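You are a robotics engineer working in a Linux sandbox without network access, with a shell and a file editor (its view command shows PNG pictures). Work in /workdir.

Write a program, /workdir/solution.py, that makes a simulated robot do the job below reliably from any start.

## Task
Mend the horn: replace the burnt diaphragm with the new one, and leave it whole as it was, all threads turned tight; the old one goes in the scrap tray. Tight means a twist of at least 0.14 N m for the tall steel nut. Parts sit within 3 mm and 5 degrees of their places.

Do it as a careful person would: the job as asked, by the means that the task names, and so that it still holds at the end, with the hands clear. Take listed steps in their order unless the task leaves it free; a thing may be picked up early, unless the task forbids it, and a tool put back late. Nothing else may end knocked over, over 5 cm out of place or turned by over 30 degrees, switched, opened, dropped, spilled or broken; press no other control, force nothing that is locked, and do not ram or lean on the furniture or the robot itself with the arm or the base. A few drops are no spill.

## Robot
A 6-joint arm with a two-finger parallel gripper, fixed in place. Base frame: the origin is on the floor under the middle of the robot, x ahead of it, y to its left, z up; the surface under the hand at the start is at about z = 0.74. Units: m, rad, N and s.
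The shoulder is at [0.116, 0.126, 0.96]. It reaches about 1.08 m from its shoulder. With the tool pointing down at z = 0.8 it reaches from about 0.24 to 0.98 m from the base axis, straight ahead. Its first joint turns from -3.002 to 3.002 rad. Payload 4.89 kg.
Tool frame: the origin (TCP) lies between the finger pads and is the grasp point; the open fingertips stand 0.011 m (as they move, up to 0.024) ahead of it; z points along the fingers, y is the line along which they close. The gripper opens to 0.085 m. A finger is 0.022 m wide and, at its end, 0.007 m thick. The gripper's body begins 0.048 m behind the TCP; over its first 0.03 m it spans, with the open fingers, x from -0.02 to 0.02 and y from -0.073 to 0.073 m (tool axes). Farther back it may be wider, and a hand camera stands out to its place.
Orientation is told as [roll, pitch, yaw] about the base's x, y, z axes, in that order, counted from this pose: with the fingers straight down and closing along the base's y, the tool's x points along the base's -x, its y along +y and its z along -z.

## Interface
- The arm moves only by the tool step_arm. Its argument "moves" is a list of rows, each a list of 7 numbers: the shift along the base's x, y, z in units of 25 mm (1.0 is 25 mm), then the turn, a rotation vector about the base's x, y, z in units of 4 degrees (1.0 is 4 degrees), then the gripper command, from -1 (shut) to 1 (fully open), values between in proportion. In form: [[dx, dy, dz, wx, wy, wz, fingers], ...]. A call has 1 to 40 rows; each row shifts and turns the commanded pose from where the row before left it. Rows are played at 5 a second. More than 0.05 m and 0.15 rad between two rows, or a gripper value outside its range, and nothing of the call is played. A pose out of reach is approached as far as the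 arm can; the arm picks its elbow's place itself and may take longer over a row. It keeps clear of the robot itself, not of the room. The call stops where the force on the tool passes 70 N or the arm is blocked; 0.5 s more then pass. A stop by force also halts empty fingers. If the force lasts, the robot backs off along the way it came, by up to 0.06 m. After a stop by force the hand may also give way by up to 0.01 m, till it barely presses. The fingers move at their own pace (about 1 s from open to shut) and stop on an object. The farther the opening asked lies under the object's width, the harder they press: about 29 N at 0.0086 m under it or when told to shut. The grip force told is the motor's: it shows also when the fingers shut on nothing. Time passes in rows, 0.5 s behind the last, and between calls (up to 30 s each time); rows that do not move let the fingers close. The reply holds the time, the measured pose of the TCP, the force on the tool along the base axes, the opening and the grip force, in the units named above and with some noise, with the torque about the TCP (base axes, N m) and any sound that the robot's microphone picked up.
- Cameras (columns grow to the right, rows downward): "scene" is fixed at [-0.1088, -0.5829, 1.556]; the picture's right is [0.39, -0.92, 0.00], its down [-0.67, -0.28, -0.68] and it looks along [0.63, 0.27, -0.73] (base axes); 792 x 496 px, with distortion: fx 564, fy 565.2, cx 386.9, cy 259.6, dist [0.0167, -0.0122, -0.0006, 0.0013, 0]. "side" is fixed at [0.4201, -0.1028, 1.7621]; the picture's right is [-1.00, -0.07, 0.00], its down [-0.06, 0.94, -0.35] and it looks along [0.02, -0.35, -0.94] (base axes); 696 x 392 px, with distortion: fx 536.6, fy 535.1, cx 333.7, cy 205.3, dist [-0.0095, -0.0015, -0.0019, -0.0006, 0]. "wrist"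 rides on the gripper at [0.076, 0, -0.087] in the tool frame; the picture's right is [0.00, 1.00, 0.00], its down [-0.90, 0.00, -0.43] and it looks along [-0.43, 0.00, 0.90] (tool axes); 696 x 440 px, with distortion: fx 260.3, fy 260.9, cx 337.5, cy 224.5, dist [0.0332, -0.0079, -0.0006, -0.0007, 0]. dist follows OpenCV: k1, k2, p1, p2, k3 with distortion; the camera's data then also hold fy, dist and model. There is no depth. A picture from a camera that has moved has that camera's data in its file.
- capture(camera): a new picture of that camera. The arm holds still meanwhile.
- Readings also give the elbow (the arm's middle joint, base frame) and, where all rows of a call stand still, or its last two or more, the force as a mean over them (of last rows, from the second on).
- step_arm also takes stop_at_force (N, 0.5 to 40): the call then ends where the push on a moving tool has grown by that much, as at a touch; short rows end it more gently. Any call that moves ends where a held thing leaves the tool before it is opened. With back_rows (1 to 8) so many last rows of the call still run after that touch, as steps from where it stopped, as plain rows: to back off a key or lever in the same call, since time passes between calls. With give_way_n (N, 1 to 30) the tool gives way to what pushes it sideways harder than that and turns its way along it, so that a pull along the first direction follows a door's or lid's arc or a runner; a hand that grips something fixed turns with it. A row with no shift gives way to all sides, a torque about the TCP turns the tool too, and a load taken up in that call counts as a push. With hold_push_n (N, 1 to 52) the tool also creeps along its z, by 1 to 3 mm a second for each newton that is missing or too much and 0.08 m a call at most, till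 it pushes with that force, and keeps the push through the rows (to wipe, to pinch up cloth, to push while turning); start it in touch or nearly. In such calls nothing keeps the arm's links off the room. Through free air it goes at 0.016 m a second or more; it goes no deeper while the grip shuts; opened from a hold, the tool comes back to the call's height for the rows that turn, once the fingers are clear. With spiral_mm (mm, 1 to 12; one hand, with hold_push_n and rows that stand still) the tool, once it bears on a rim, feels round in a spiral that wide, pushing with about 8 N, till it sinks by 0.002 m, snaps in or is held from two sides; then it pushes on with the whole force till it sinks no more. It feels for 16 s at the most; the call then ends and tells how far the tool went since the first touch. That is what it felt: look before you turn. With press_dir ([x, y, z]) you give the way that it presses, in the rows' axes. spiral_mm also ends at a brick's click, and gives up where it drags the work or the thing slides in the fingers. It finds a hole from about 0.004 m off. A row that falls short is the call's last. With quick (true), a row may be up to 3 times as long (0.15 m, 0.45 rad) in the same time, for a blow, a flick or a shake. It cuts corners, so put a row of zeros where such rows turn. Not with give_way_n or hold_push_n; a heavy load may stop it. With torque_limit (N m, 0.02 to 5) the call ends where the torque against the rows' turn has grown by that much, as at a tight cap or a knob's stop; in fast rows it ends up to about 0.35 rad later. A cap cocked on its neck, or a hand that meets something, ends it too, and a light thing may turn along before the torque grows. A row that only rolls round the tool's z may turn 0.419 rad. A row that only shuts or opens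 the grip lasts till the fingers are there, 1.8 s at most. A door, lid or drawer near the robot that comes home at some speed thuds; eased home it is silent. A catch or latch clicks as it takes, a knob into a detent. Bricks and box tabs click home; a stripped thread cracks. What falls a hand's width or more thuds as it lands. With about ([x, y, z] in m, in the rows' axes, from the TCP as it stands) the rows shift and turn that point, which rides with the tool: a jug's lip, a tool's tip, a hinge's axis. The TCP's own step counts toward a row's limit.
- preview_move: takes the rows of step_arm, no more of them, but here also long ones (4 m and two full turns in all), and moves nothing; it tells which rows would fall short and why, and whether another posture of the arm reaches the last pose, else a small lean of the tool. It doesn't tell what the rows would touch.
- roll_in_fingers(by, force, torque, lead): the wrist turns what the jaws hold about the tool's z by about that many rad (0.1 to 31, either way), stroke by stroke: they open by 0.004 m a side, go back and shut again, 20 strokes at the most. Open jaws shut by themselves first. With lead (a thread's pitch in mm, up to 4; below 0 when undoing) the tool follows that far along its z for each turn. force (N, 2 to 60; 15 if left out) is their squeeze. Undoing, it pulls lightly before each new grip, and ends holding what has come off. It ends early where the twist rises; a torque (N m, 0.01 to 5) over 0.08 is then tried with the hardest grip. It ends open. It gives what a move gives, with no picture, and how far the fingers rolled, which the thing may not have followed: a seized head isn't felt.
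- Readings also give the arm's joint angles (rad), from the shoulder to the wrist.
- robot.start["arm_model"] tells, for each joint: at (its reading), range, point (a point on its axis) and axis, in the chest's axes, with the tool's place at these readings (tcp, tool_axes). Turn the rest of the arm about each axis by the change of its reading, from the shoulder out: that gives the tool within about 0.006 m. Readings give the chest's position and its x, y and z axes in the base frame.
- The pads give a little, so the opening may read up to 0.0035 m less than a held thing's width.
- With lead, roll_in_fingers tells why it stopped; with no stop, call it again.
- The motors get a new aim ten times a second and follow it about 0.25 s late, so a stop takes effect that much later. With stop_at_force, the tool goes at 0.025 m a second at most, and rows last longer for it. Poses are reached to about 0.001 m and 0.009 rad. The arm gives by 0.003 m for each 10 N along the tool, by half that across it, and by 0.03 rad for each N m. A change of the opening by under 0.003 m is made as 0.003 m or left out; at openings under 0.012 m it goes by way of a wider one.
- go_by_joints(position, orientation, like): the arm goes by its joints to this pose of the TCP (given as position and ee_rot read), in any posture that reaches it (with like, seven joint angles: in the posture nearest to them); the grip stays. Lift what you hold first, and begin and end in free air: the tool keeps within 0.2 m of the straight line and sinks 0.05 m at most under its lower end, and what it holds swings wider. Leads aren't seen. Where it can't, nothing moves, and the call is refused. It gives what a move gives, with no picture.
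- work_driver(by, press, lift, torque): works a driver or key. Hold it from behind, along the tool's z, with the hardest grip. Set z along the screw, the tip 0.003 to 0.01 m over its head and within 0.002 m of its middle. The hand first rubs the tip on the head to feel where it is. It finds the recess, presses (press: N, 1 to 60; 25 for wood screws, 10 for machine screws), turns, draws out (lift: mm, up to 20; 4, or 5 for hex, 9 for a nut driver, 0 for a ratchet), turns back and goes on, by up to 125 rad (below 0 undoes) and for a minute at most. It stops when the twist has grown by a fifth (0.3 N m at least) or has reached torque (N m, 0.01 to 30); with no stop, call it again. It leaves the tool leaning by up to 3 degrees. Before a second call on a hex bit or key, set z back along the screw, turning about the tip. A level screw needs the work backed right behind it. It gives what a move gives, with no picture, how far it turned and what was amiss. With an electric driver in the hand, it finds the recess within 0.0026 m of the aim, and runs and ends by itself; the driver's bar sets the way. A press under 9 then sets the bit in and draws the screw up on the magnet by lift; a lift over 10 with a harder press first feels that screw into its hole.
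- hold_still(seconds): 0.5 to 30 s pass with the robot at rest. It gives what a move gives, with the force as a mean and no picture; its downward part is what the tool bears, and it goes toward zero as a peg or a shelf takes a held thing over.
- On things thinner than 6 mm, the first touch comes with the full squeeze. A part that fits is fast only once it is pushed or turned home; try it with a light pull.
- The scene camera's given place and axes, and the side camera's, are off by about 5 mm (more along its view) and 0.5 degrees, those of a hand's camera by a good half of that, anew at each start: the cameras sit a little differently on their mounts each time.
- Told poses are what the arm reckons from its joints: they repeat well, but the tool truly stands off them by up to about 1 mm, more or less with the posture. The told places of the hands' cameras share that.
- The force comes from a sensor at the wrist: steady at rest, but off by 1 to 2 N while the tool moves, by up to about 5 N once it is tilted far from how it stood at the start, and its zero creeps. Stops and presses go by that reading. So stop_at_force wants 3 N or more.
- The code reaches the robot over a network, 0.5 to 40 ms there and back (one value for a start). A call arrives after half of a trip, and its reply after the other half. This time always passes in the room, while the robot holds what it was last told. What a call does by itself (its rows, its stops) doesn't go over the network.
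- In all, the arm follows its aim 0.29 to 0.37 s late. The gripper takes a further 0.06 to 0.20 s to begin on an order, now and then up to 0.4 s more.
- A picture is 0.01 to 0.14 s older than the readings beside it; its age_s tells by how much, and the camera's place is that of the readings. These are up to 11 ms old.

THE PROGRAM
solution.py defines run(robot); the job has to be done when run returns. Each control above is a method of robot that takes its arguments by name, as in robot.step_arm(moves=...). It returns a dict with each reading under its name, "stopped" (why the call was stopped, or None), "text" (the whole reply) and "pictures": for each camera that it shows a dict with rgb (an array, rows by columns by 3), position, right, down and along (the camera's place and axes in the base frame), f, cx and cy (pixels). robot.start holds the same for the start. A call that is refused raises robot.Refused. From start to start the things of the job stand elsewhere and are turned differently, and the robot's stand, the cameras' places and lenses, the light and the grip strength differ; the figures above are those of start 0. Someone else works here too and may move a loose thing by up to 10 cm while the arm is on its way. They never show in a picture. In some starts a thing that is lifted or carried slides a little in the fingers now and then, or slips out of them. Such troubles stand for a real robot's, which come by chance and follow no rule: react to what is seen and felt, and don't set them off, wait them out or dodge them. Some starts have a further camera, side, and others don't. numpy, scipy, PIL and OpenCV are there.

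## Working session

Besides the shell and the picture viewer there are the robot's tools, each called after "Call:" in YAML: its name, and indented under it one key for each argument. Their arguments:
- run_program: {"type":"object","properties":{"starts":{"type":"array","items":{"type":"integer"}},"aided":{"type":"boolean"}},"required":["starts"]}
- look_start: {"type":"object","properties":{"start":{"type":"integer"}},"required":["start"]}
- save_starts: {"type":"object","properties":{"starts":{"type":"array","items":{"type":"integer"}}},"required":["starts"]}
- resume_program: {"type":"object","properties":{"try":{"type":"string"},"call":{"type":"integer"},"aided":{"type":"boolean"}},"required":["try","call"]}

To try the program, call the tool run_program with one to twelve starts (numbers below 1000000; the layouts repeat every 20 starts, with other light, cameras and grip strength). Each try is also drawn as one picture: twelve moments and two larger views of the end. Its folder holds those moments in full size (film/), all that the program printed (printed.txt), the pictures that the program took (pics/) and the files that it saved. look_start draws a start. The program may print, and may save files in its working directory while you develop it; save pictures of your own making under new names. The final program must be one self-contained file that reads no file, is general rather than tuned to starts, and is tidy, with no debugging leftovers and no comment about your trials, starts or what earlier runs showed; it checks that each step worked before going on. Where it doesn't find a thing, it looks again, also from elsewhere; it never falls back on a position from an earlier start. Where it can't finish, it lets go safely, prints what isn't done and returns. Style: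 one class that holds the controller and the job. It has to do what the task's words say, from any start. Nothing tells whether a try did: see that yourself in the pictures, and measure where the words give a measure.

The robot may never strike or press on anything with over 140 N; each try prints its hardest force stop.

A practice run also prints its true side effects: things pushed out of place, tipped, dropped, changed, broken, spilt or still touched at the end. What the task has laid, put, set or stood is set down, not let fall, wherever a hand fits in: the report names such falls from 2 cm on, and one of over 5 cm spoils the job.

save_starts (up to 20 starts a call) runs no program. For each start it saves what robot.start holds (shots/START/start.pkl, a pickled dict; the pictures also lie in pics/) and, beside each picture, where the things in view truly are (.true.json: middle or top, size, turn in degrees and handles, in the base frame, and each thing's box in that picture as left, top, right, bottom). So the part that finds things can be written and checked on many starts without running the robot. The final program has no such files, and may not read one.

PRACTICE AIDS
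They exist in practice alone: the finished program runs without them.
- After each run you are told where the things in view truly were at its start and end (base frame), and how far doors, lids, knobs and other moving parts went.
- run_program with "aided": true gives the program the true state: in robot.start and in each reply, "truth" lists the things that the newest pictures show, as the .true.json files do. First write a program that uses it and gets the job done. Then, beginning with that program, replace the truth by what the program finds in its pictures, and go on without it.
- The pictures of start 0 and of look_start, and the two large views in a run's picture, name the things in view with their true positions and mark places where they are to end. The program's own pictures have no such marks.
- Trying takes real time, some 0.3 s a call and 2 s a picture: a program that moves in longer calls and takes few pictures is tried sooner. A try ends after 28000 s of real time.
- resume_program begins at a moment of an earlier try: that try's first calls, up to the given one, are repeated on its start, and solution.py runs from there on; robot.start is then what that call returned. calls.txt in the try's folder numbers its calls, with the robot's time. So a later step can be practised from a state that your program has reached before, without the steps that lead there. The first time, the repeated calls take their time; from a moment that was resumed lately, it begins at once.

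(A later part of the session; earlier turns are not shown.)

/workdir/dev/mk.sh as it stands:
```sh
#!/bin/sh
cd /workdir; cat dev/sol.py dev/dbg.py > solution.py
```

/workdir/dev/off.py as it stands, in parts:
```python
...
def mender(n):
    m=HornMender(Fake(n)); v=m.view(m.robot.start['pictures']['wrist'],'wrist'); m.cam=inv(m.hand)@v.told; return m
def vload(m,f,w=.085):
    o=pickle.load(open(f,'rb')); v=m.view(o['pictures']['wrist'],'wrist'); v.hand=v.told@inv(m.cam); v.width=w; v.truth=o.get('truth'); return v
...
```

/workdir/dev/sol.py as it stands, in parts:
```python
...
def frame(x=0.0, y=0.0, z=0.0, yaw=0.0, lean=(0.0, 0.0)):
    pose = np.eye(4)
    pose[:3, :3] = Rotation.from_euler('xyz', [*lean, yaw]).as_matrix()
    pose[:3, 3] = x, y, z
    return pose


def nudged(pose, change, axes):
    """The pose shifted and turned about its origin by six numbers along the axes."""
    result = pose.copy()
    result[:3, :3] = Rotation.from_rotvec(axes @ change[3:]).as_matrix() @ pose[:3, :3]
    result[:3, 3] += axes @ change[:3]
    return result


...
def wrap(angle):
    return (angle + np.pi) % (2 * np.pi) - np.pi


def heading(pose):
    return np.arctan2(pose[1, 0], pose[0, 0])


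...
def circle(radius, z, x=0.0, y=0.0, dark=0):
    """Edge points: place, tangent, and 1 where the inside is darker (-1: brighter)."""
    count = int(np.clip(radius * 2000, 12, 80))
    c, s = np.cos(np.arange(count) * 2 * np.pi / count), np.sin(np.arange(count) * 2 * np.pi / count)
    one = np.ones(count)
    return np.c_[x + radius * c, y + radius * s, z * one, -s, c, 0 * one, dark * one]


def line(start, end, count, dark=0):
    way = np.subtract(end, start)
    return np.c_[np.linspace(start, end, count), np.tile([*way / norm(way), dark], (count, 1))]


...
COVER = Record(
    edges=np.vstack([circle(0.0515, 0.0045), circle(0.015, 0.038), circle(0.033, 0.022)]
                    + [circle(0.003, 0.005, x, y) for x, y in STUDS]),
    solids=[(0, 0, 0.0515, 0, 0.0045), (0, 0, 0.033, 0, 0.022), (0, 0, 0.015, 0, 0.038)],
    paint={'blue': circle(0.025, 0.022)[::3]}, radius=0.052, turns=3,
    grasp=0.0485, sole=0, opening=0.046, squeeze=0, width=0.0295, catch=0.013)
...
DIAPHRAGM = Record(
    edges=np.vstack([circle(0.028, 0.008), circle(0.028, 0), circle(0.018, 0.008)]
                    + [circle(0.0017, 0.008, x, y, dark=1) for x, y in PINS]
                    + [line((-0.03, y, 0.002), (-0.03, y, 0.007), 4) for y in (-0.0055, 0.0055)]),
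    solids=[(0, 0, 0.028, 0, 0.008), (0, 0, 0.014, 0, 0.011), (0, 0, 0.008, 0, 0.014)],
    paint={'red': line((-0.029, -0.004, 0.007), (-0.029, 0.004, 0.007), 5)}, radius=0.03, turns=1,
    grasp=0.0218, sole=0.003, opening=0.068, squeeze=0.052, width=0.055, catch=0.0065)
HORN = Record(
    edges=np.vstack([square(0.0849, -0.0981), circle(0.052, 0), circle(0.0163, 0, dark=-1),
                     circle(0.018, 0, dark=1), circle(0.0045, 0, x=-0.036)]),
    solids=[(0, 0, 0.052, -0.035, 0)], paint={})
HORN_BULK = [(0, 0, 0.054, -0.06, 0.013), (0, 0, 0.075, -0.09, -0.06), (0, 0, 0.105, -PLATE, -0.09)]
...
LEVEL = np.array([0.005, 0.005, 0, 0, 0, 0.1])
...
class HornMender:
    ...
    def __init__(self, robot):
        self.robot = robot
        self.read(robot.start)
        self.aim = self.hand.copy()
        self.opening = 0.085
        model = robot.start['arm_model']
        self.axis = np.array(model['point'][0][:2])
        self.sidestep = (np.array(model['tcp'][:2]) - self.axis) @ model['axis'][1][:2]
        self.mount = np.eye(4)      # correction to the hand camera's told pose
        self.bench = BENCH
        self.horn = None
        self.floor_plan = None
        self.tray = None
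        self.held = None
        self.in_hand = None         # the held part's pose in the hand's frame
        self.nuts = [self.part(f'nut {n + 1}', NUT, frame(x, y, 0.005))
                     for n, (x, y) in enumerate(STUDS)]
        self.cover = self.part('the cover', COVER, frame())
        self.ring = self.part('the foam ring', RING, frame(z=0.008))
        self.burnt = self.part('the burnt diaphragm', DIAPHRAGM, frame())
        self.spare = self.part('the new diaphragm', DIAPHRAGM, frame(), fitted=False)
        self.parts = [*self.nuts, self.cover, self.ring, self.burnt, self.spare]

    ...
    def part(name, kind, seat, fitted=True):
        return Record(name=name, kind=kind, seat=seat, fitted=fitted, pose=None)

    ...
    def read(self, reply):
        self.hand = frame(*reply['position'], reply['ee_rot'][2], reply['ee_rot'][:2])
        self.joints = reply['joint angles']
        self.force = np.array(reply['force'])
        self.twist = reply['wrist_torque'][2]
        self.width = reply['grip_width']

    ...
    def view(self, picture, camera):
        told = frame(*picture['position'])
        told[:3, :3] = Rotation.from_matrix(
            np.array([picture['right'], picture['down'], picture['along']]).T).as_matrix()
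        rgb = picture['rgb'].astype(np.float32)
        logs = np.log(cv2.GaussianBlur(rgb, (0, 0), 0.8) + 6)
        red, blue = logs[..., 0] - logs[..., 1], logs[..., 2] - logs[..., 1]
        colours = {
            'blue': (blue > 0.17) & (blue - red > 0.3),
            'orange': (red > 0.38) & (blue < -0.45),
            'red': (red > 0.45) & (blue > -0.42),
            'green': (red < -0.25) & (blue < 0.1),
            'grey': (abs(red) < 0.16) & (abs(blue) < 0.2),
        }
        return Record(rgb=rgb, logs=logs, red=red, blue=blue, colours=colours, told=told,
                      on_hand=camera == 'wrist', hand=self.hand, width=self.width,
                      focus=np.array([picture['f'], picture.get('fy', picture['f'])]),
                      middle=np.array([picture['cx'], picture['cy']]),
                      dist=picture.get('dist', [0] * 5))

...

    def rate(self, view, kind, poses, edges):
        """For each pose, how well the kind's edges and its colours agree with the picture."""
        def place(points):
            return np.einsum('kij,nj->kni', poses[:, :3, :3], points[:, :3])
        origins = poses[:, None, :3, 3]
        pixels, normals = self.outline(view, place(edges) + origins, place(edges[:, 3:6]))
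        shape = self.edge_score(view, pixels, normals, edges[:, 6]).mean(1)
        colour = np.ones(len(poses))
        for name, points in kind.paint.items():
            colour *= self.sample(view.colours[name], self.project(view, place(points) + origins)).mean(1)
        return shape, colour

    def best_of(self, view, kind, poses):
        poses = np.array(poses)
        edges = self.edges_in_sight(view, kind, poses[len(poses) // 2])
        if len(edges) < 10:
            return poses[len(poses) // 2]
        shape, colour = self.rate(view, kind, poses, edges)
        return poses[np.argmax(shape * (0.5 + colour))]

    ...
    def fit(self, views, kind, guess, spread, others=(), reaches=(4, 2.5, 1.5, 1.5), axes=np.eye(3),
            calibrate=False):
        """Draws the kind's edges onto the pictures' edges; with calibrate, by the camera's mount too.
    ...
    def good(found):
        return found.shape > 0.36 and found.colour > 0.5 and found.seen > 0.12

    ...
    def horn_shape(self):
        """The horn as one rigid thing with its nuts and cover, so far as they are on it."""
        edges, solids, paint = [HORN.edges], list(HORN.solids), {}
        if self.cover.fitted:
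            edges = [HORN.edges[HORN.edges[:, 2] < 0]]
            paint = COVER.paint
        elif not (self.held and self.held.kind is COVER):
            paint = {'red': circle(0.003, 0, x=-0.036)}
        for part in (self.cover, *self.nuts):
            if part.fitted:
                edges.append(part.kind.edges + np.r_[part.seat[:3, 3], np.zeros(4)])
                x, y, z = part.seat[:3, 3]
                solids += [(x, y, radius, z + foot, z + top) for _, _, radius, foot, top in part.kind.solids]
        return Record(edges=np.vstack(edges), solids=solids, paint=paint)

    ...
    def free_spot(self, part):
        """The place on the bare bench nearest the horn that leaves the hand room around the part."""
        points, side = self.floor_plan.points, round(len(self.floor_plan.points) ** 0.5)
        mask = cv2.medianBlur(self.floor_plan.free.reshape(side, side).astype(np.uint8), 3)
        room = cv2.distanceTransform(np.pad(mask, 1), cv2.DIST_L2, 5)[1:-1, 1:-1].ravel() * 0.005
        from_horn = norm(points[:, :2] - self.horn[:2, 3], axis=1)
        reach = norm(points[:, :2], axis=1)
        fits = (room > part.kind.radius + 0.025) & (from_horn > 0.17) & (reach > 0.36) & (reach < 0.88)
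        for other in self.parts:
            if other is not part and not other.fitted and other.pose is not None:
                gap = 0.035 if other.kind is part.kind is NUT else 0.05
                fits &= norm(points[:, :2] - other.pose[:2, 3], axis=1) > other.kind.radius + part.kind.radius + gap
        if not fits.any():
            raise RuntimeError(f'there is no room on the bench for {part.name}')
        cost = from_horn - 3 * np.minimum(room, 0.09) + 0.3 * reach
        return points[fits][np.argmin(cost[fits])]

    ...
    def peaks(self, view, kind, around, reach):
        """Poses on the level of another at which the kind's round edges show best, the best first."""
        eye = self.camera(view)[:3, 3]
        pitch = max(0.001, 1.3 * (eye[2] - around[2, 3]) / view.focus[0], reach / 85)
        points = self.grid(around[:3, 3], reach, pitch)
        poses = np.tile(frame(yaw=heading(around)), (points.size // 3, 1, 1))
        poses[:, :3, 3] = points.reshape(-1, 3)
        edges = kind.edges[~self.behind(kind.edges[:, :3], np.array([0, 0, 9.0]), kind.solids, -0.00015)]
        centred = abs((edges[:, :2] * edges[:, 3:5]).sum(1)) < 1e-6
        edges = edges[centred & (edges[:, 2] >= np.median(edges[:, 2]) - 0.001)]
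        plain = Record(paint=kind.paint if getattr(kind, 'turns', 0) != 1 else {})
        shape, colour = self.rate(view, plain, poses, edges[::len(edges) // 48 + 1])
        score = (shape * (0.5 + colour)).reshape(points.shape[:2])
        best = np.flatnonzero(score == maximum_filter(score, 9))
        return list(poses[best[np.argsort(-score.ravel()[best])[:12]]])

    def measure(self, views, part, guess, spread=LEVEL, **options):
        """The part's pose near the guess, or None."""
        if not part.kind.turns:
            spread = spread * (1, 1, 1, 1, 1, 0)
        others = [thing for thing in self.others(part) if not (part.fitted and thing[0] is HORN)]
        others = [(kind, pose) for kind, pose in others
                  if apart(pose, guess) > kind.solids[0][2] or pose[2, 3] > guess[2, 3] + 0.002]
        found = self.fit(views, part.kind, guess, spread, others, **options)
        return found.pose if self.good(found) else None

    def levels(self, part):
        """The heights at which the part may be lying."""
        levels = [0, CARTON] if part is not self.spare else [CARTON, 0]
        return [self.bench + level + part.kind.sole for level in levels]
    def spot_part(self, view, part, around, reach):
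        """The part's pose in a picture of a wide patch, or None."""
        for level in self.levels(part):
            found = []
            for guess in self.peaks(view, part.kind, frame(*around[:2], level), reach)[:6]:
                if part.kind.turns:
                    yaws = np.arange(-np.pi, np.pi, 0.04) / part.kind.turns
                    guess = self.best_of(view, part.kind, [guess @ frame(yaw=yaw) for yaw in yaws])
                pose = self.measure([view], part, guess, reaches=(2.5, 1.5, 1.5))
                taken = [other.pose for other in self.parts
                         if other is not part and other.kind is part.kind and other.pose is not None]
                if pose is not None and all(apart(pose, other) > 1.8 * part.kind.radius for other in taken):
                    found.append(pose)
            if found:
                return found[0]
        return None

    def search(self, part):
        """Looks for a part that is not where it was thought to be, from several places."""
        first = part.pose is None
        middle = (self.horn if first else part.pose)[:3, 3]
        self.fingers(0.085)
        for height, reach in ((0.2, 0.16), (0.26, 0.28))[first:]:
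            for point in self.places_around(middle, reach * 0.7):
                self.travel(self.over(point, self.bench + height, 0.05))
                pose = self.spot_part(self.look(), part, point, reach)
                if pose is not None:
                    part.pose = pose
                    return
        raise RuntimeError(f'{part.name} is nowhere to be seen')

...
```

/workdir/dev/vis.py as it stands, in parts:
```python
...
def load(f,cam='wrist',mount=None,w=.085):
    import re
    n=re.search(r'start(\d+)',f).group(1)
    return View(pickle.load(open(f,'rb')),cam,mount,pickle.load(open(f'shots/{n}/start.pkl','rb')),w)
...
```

View /workdir/dev/a.png

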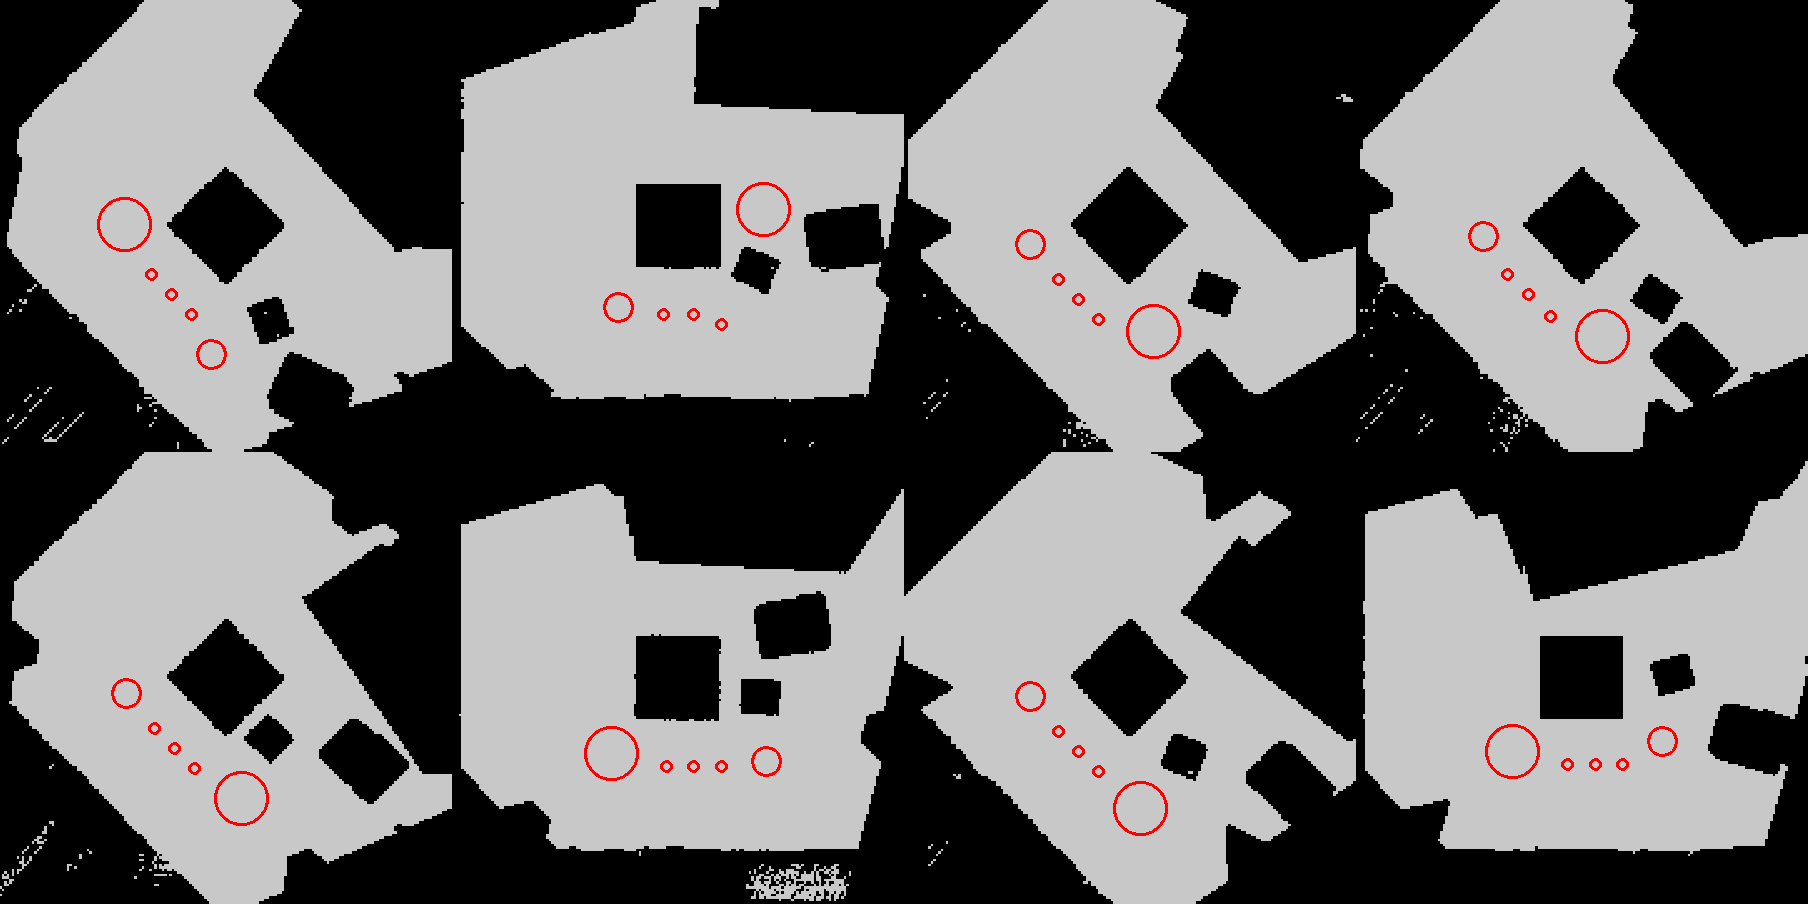

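```bash
cd /workdir; python - <<'E'
s=open('dev/sol.py').read()
s=s.replace("""            'red': (red > 0.45) & (blue > -0.42),""","""            'red': np.clip((red - 0.2) / 0.25, 0, 1) * (blue > -0.42),""")
open('dev/sol.py','w').write(s)
E
cat > dev/t3.py <<'E'
from off import *
cal=pickle.load(open('dev/cal.pkl','rb'))
for s in (0,1,2,10,12,15,19,9):
    m=mender(s); m.mount=nudged(np.eye(4),cal[s][4:10],np.eye(3))
    d0=vload(m,f'runs/010_start{s}/d0.pkl'); tt=[t for t in d0.truth if t['name']=='new diaphragm'][0]
    for f,reach,c in (('v0',.28,cal[s][:2]),('d0',.16,np.array(tt['centre'][:2])+.03)):
        v=vload(m,f'runs/010_start{s}/{f}.pkl'); out=[]
        for g in m.peaks(v,DIAPHRAGM,frame(*c,.767),reach)[:8]:
            g=m.best_of(v,DIAPHRAGM,[g@frame(yaw=y) for y in np.arange(-np.pi,np.pi,.04)])
            r=m.fit([v],DIAPHRAGM,g,LEVEL,reaches=(2.5,1.5,1.5)); e=norm(r.pose[:2,3]-tt['centre'][:2])
            out.append('%s%.2f/%.1f/%.1f'%('*(%d,%d)'%(e*1000,np.degrees(wrap(heading(r.pose)-np.radians(tt['yaw']+90)))) if e<.01 else '',r.shape,r.colour,r.seen))
        print(s,f,*out)
E
python dev/t3.py
```

```text
0 v0 *(1,0)0.81/0.7/0.8 0.51/0.0/0.8 0.31/0.0/0.8 0.29/0.2/0.8 0.26/0.0/0.8 0.25/0.0/0.8 0.29/0.0/0.8 0.34/1.0/0.8
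0 d0 *(0,0)0.80/1.0/0.8 0.23/0.0/0.8 0.31/0.0/0.8 0.26/0.0/0.8 0.23/0.0/0.8 0.22/1.0/0.8 0.30/1.0/0.8 0.28/0.0/0.8
1 v0 *(0,0)0.82/0.6/0.8 0.39/0.0/0.8 0.32/0.0/0.8 0.24/0.0/0.8 0.34/1.0/0.8 0.33/1.0/0.8 0.26/0.0/0.8 0.24/0.0/0.8
1 d0 *(1,0)0.81/1.0/0.8 0.31/0.0/0.8 0.32/1.0/0.5 0.32/1.0/0.5 0.30/1.0/0.6 0.31/0.6/0.8 0.29/0.0/0.8 0.25/0.0/0.8
2 v0 *(1,0)0.82/0.4/0.8 0.51/1.0/0.7 0.32/0.0/0.8 0.35/0.0/0.8 0.26/0.0/0.8 0.28/0.0/0.8 0.24/0.0/0.8 0.28/0.0/0.8
2 d0 *(1,0)0.80/0.9/0.8 0.25/0.0/0.8 0.25/0.0/0.8 0.26/0.0/0.7 0.51/1.0/0.2 0.25/1.0/0.3 0.27/0.0/0.7 0.14/1.0/0.5
10 v0 *(0,0)0.80/0.5/0.8 0.49/0.0/0.6 0.39/0.0/0.8 0.33/0.0/0.8 0.27/0.0/0.8 0.30/0.0/0.8 0.27/0.0/0.8 0.34/0.0/0.8
10 d0 *(1,0)0.82/0.9/0.8 0.37/0.3/0.8 0.32/1.0/0.4 0.32/1.0/0.8 0.23/1.0/0.4 0.12/1.0/0.1 0.22/1.0/0.6 0.32/1.0/0.8
12 v0 *(0,0)0.79/0.3/0.8 0.35/1.0/0.8 0.31/0.0/0.8 0.33/0.0/0.8 0.28/0.3/0.8 0.44/0.0/0.5 0.25/0.0/0.8 0.27/0.0/0.8
12 d0 *(1,0)0.83/0.9/0.8 0.36/1.0/0.5 0.32/0.0/0.5 0.31/1.0/0.6 0.33/0.0/0.6 0.29/0.0/0.8 0.27/0.0/0.7 0.22/0.0/0.8
15 v0 *(1,0)0.81/0.6/0.8 0.35/1.0/0.8 0.31/0.0/0.8 0.27/0.0/0.8 0.29/1.0/0.7 0.33/0.0/0.8 0.23/0.0/0.8 0.27/0.0/0.8
15 d0 *(0,0)0.83/0.9/0.8 0.27/1.0/0.8 0.33/0.0/0.5 0.21/1.0/0.8 0.11/1.0/0.4 0.37/0.0/0.7 0.27/1.0/0.7 0.06/1.0/0.2
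19 v0 *(0,0)0.80/0.4/0.8 0.28/0.0/0.8 0.34/1.0/0.8 0.28/0.0/0.8 0.31/1.0/0.8 0.28/0.2/0.8 0.35/0.0/0.8 0.22/0.0/0.8
19 d0 *(0,0)0.80/0.9/0.8 0.00/1.0/0.0 0.27/0.0/0.7 0.25/0.0/0.8 0.22/1.0/0.8 0.25/0.0/0.8 0.27/0.0/0.8 0.23/1.0/0.8
9 v0 *(1,0)0.76/0.1/0.8 0.40/1.0/0.7 0.35/0.0/0.8 0.31/0.0/0.8 0.29/1.0/0.7 0.28/1.0/0.6 0.32/0.9/0.8 0.25/0.0/0.8
9 d0 *(0,0)0.79/0.9/0.8 0.35/0.0/0.5 0.26/0.0/0.8 0.19/0.0/0.8 0.43/1.0/0.5 0.42/1.0/0.2 0.18/0.0/0.8 0.23/0.0/0.8
```

```bash
cd /workdir; python - <<'E'
s=open('dev/sol.py').read()
def rep(a,b,n=1):
    global s
    assert s.count(a)>=1,a
    s=s.replace(a,b)
rep("""    paint={'red': line((-0.029, -0.004, 0.007), (-0.029, 0.004, 0.007), 5)}, radius=0.03, turns=1,""",
"""    paint={}, mark=line((-0.029, -0.004, 0.007), (-0.029, 0.004, 0.007), 5), radius=0.03, turns=1,""")
rep("""    solids=[(0, 0, 0.052, -0.035, 0)], paint={})""","""    solids=[(0, 0, 0.052, -0.035, 0)], paint={}, mark=circle(0.003, 0, x=-0.036))""")
rep("""        shape, colour = self.rate(view, kind, poses, edges)
        return poses[np.argmax(shape * (0.5 + colour))]""","""        paint = {**kind.paint, 'red': kind.mark} if hasattr(kind, 'mark') else kind.paint
        shape, colour = self.rate(view, paint, poses, edges)
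        return poses[np.argmax(shape * (0.5 + colour))]""")
rep("def rate(self, view, kind, poses, edges):","def rate(self, view, paint, poses, edges):")
rep('''"""For each pose, how well the kind's edges and its colours agree with the picture."""''','''"""For each pose, how well the edges and the colours agree with the picture."""''')
rep("""        for name, points in kind.paint.items():
            colour *=""","""        for name, points in paint.items():
            colour *=""")
rep("""        plain = Record(paint=kind.paint if getattr(kind, 'turns', 0) != 1 else {})
        shape, colour = self.rate(view, plain, poses,""","""        shape, colour = self.rate(view, kind.paint, poses,""")
rep("""        edges, solids, paint = [HORN.edges], list(HORN.solids), {}
        if self.cover.fitted:
            edges = [HORN.edges[HORN.edges[:, 2] < 0]]
            paint = COVER.paint
        elif not (self.held and self.held.kind is COVER):
            paint = {'red': circle(0.003, 0, x=-0.036)}
""","""        if not self.cover.fitted:
            return HORN
        edges, solids = [HORN.edges[HORN.edges[:, 2] < 0]], list(HORN.solids)
""")
rep("return Record(edges=np.vstack(edges), solids=solids, paint=paint)","return Record(edges=np.vstack(edges), solids=solids, paint=COVER.paint)")
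rep("found.shape > 0.36 and","found.shape > 0.45 and")
rep("""        found = self.fit(views, part.kind, guess, spread, others, **options)
        return found.pose if self.good(found) else None""","""        found = self.fit(views, part.kind, guess, spread, others, **options)
        if part.kind.turns and found.shape > 0.35:
            yaws = np.linspace(-np.pi, np.pi, 209) / part.kind.turns
            turned = self.best_of(views[0], part.kind, [found.pose @ frame(yaw=yaw) for yaw in yaws])
            found = self.fit(views, part.kind, turned, spread, others, reaches=(2.5, 1.5, 1.5))
        return found.pose if self.good(found) else None""")
rep("""                if part.kind.turns:
                    yaws = np.arange(-np.pi, np.pi, 0.04) / part.kind.turns
                    guess = self.best_of(view, part.kind, [guess @ frame(yaw=yaw) for yaw in yaws])
""","")
rep("""            for guess in self.peaks(view, part.kind, frame(*around[:2], level), reach)[:6]:""","""            yaw = 0 if part.pose is None else heading(part.pose)
            for guess in self.peaks(view, part.kind, frame(*around[:2], level, yaw), reach)[:4]:""")
rep("cost = from_horn - 3 * np.minimum(room, 0.09) + 0.3 * reach","cost = from_horn - 3 * np.minimum(room, 0.075 + part.kind.radius / 2) + 0.3 * reach")
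rep("for height, reach in ((0.2, 0.16), (0.26, 0.28))[first:]:","for height, reach in ((0.21, 0.16), (0.31, 0.28))[first:]:")
rep("""        self.mount = np.eye(4)      # corr""","""        self.wood = None            # the bench's colour
        self.mount = np.eye(4)      # corr""")
open('dev/sol.py','w').write(s)
E
dev/mk.sh
```

```text
(no output)
```

Call:
run_program:
  starts: [9,0,1,2]
  aided: true

```text
start 9: the program ran to its end; ended at 233 s after 156 calls; force stops 0; side effects: none; picture: runs/013_start9/film.png
truly, at the start (base frame, m): new diaphragm middle [0.589, 0.083, 0.773], turned -49.0 degrees; blue rear cover middle [0.584, 0.26, 0.864], turned -90.0 degrees; tall steel nut middle [0.626, 0.26, 0.866], turned -90.0 degrees; tall steel nut middle [0.563, 0.296, 0.866], turned -90.0 degrees; tall steel nut middle [0.563, 0.224, 0.866], turned -90.0 degrees; scrap tray top [0.469, -0.066, 0.744], turned -107.0 degrees; horn body middle [0.584, 0.26, 0.799], turned -90.0 degrees; green spares carton middle [0.589, 0.083, 0.752], turned -74.0 degrees; scrap tray middle [0.469, -0.066, 0.751], turned -107.0 degrees; horn tweeter leaflet middle [0.879, 0.176, 0.873], turned -76.0 degrees
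truly, at the end (base frame, m): new diaphragm middle [0.589, 0.083, 0.773], turned -49.0 degrees; blue rear cover middle [0.584, 0.26, 0.864], turned -90.0 degrees; tall steel nut middle [0.421, 0.198, 0.756], turned -137.0 degrees; tall steel nut middle [0.563, 0.296, 0.866], turned -90.0 degrees; tall steel nut middle [0.563, 0.224, 0.866], turned -90.0 degrees; scrap tray top [0.469, -0.066, 0.744], turned -107.0 degrees; horn body middle [0.584, 0.26, 0.799], turned -90.0 degrees; green spares carton middle [0.589, 0.083, 0.752], turned -74.0 degrees; horn tweeter leaflet middle [0.879, 0.176, 0.873], turned -76.0 degrees
Trying again: the fingers met something on their way to nut 2
Trying again: the fingers met something on their way to nut 2
Trying again: the fingers met something on their way to nut 2
Trying again: the fingers met something on their way to nut 2
Trying again: the fingers met something on their way to nut 2
Trying again: the fingers met something on their way to nut 2
Stopped: the fingers met something on their way to nut 2. Not done: taking off nut 2, taking off nut 3, taking off the cover, taking off the foam ring, scrapping the burnt diaphragm, putting on the new diaphragm, putting on the foam ring, putting on the cover, screwing on nut 1, screwing on nut 2, screwing on nut 3, checking nut 1, checking nut 2, checking nut 3

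start 0: the program ran to its end; ended at 603 s after 366 calls; force stops 0; side effects: horn ring is still touched; picture: runs/013_start0/film.png
truly, at the start (base frame, m): new diaphragm middle [0.412, -0.386, 0.773], turned -135.0 degrees; blue rear cover middle [0.597, -0.3, 0.864], turned -135.0 degrees; tall steel nut middle [0.626, -0.33, 0.866], turned -135.0 degrees; tall steel nut middle [0.608, -0.259, 0.866], turned -135.0 degrees; tall steel nut middle [0.556, -0.311, 0.866], turned -135.0 degrees; scrap tray top [0.273, -0.462, 0.744], turned -116.0 degrees; horn body middle [0.597, -0.3, 0.799], turned -135.0 degrees
truly, at the end (base frame, m): new diaphragm middle [0.412, -0.386, 0.773], turned -135.0 degrees; orange damping ring middle [0.401, -0.145, 1.038], turned -134.0 degrees; blue rear cover middle [0.572, -0.09, 0.759], turned -115.0 degrees; tall steel nut middle [0.449, -0.222, 0.756], turned 112.0 degrees; tall steel nut middle [0.49, -0.17, 0.756], turned 120.0 degrees; tall steel nut middle [0.411, -0.265, 0.756], turned 104.0 degrees; burnt diaphragm middle [0.597, -0.3, 0.851], turned -135.0 degrees; scrap tray top [0.273, -0.462, 0.744], turned -116.0 degrees; horn body middle [0.597, -0.3, 0.799], turned -135.0 degrees; green spares carton middle [0.412, -0.386, 0.752], turned -160.0 degrees
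Trying again: nut 1 is not in the fingers as it should be
Trying again: nut 2 is not in the fingers as it should be
Trying again: nut 3 is not in the fingers as it should be
Trying again: nut 3 is not in the fingers as it should be
Trying again: nut 3 is not in the fingers as it should be
Trying again: nut 3 is not in the fingers as it should be
Trying again: stopped in row 5: the held thing left the tool; the commanded pose is now the measured one
Trying again: the foam ring met nothing to stand on
Trying again: the foam ring met nothing to stand on
Trying again: the foam ring met nothing to stand on
Trying again: the foam ring met nothing to stand on
Trying again: the foam ring met nothing to stand on
Stopped: the foam ring met nothing to stand on. Not done: taking off the foam ring, scrapping the burnt diaphragm, putting on the new diaphragm, putting on the foam ring, putting on the cover, screwing on nut 1, screwing on nut 2, screwing on nut 3, checking nut 1, checking nut 2, checking nut 3
Trying again: the foam ring met nothing to stand on
Trying again: the foam ring met nothing to stand on
Trying again: the foam ring met nothing to stand on
Trying again: the foam ring met nothing to stand on
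Trying again: the foam ring met nothing to stand on
Trying again: the foam ring met nothing to stand on

start 1: the program ran to its end; ended at 242 s after 155 calls; force stops 0; side effects: none; picture: runs/013_start1/film.png
truly, at the start (base frame, m): new diaphragm middle [0.499, 0.159, 0.773], turned -89.0 degrees; blue rear cover middle [0.584, 0.31, 0.864], turned -90.0 degrees; tall steel nut middle [0.626, 0.31, 0.866], turned -90.0 degrees; tall steel nut middle [0.563, 0.347, 0.866], turned -90.0 degrees; tall steel nut middle [0.563, 0.274, 0.866], turned -90.0 degrees; scrap tray top [0.562, -0.011, 0.744], turned -81.0 degrees; rubber pad middle [0.536, -0.23, 0.762], turned -90.0 degrees; black thumb nut middle [0.519, -0.158, 0.75], turned -90.0 degrees; black thumb nut middle [0.566, -0.158, 0.75], turned -90.0 degrees; clamp disc middle [0.622, -0.23, 0.762], turned -90.0 degrees; disc rest middle [0.579, -0.23, 0.75], turned -90.0 degrees; blue relay middle [0.616, -0.152, 0.753], turned -98.0 degrees; ring transformer middle [0.539, -0.325, 0.755], turned -90.0 degrees; wing nut middle [0.619, -0.325, 0.748], turned -60.0 degrees; scrap tray middle [0.562, -0.011, 0.751], turned -81.0 degrees
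truly, at the end (base frame, m): new diaphragm middle [0.499, 0.159, 0.773], turned -89.0 degrees; blue rear cover middle [0.584, 0.31, 0.864], turned -90.0 degrees; tall steel nut middle [0.416, 0.263, 0.756], turned -137.0 degrees; tall steel nut middle [0.563, 0.347, 0.866], turned -90.0 degrees; tall steel nut middle [0.563, 0.274, 0.866], turned -90.0 degrees; scrap tray top [0.562, -0.011, 0.744], turned -81.0 degrees; horn body middle [0.584, 0.31, 0.799], turned -90.0 degrees; green spares carton middle [0.499, 0.159, 0.752], turned -114.0 degrees
Trying again: the fingers met something on their way to nut 2
Trying again: the fingers met something on their way to nut 2
Trying again: the fingers met something on their way to nut 2
Trying again: the fingers met something on their way to nut 2
Trying again: the fingers met something on their way to nut 2
Trying again: the fingers met something on their way to nut 2
Stopped: the fingers met something on their way to nut 2. Not done: taking off nut 2, taking off nut 3, taking off the cover, taking off the foam ring, scrapping the burnt diaphragm, putting on the new diaphragm, putting on the foam ring, putting on the cover, screwing on nut 1, screwing on nut 2, screwing on nut 3, checking nut 1, checking nut 2, checking nut 3

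start 2: the program ran to its end; ended at 551 s after 340 calls; force stops 0; side effects: none; picture: runs/013_start2/film.png
truly, at the start (base frame, m): new diaphragm middle [0.604, -0.392, 0.773], turned -86.0 degrees; blue rear cover middle [0.738, -0.229, 0.864], turned -135.0 degrees; tall steel nut middle [0.768, -0.259, 0.866], turned -135.0 degrees; tall steel nut middle [0.749, -0.189, 0.866], turned -135.0 degrees; tall steel nut middle [0.698, -0.24, 0.866], turned -135.0 degrees; scrap tray top [0.411, -0.389, 0.744], turned -141.0 degrees; rubber pad middle [0.322, -0.577, 0.762], turned -135.0 degrees; black thumb nut middle [0.361, -0.514, 0.75], turned -135.0 degrees; black thumb nut middle [0.395, -0.547, 0.75], turned -135.0 degrees; scrap tray middle [0.411, -0.389, 0.751], turned -141.0 degrees; ring transformer middle [0.257, -0.646, 0.755], turned -135.0 degrees; disc rest middle [0.353, -0.607, 0.75], turned -135.0 degrees; clamp disc middle [0.383, -0.638, 0.762], turned -135.0 degrees; blue relay middle [0.434, -0.578, 0.753], turned -143.0 degrees; wing nut middle [0.314, -0.703, 0.748], turned -105.0 degrees
truly, at the end (base frame, m): new diaphragm middle [0.604, -0.392, 0.773], turned -86.0 degrees; orange damping ring middle [0.739, -0.23, 0.858], turned -135.0 degrees; blue rear cover middle [0.714, -0.013, 0.759], turned -104.0 degrees; tall steel nut middle [0.594, -0.138, 0.756], turned 141.0 degrees; tall steel nut middle [0.558, -0.184, 0.756], turned 124.0 degrees; tall steel nut middle [0.633, -0.095, 0.756], turned 136.0 degrees; burnt diaphragm middle [0.739, -0.23, 0.851], turned -135.0 degrees; scrap tray top [0.411, -0.389, 0.744], turned -141.0 degrees; green spares carton middle [0.604, -0.392, 0.752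], turned -111.0 degrees; horn body middle [0.738, -0.229, 0.799], turned -135.0 degrees; scrap tray middle [0.411, -0.389, 0.751], turned -141.0 degrees; black thumb nut middle [0.361, -0.514, 0.75], turned -135.0 degrees; black thumb nut middle [0.395, -0.547, 0.75], turned -135.0 degrees; blue relay middle [0.434, -0.578, 0.753], turned -143.0 degrees
Trying again: nut 1 is not in the fingers as it should be
Trying again: the fingers met something on their way to nut 2
Trying again: the fingers met something on their way to nut 2
Trying again: nut 2 is not in the fingers as it should be
Trying again: nut 3 is not in the fingers as it should be
Trying again: stopped in row 6: the held thing left the tool; the commanded pose is now the measured one
Trying again: the foam ring is not in the fingers as it should be
Trying again: the foam ring is not in the fingers as it should be
Trying again: the foam ring is not in the fingers as it should be
Trying again: the foam ring is not in the fingers as it should be
Trying again: the foam ring is not in the fingers as it should be
Stopped: the foam ring is not in the fingers as it should be. Not done: taking off the foam ring, scrapping the burnt diaphragm, putting on the new diaphragm, putting on the foam ring, putting on the cover, screwing on nut 1, screwing on nut 2, screwing on nut 3, checking nut 1, checking nut 2, checking nut 3
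Trying again: the foam ring is not in the fingers as it should be
Trying again: the foam ring is not in the fingers as it should be
Trying again: the foam ring is not in the fingers as it should be
Trying again: the foam ring is not in the fingers as it should be
Trying again: the foam ring is not in the fingers as it should be
Trying again: the foam ring is not in the fingers as it should be
```

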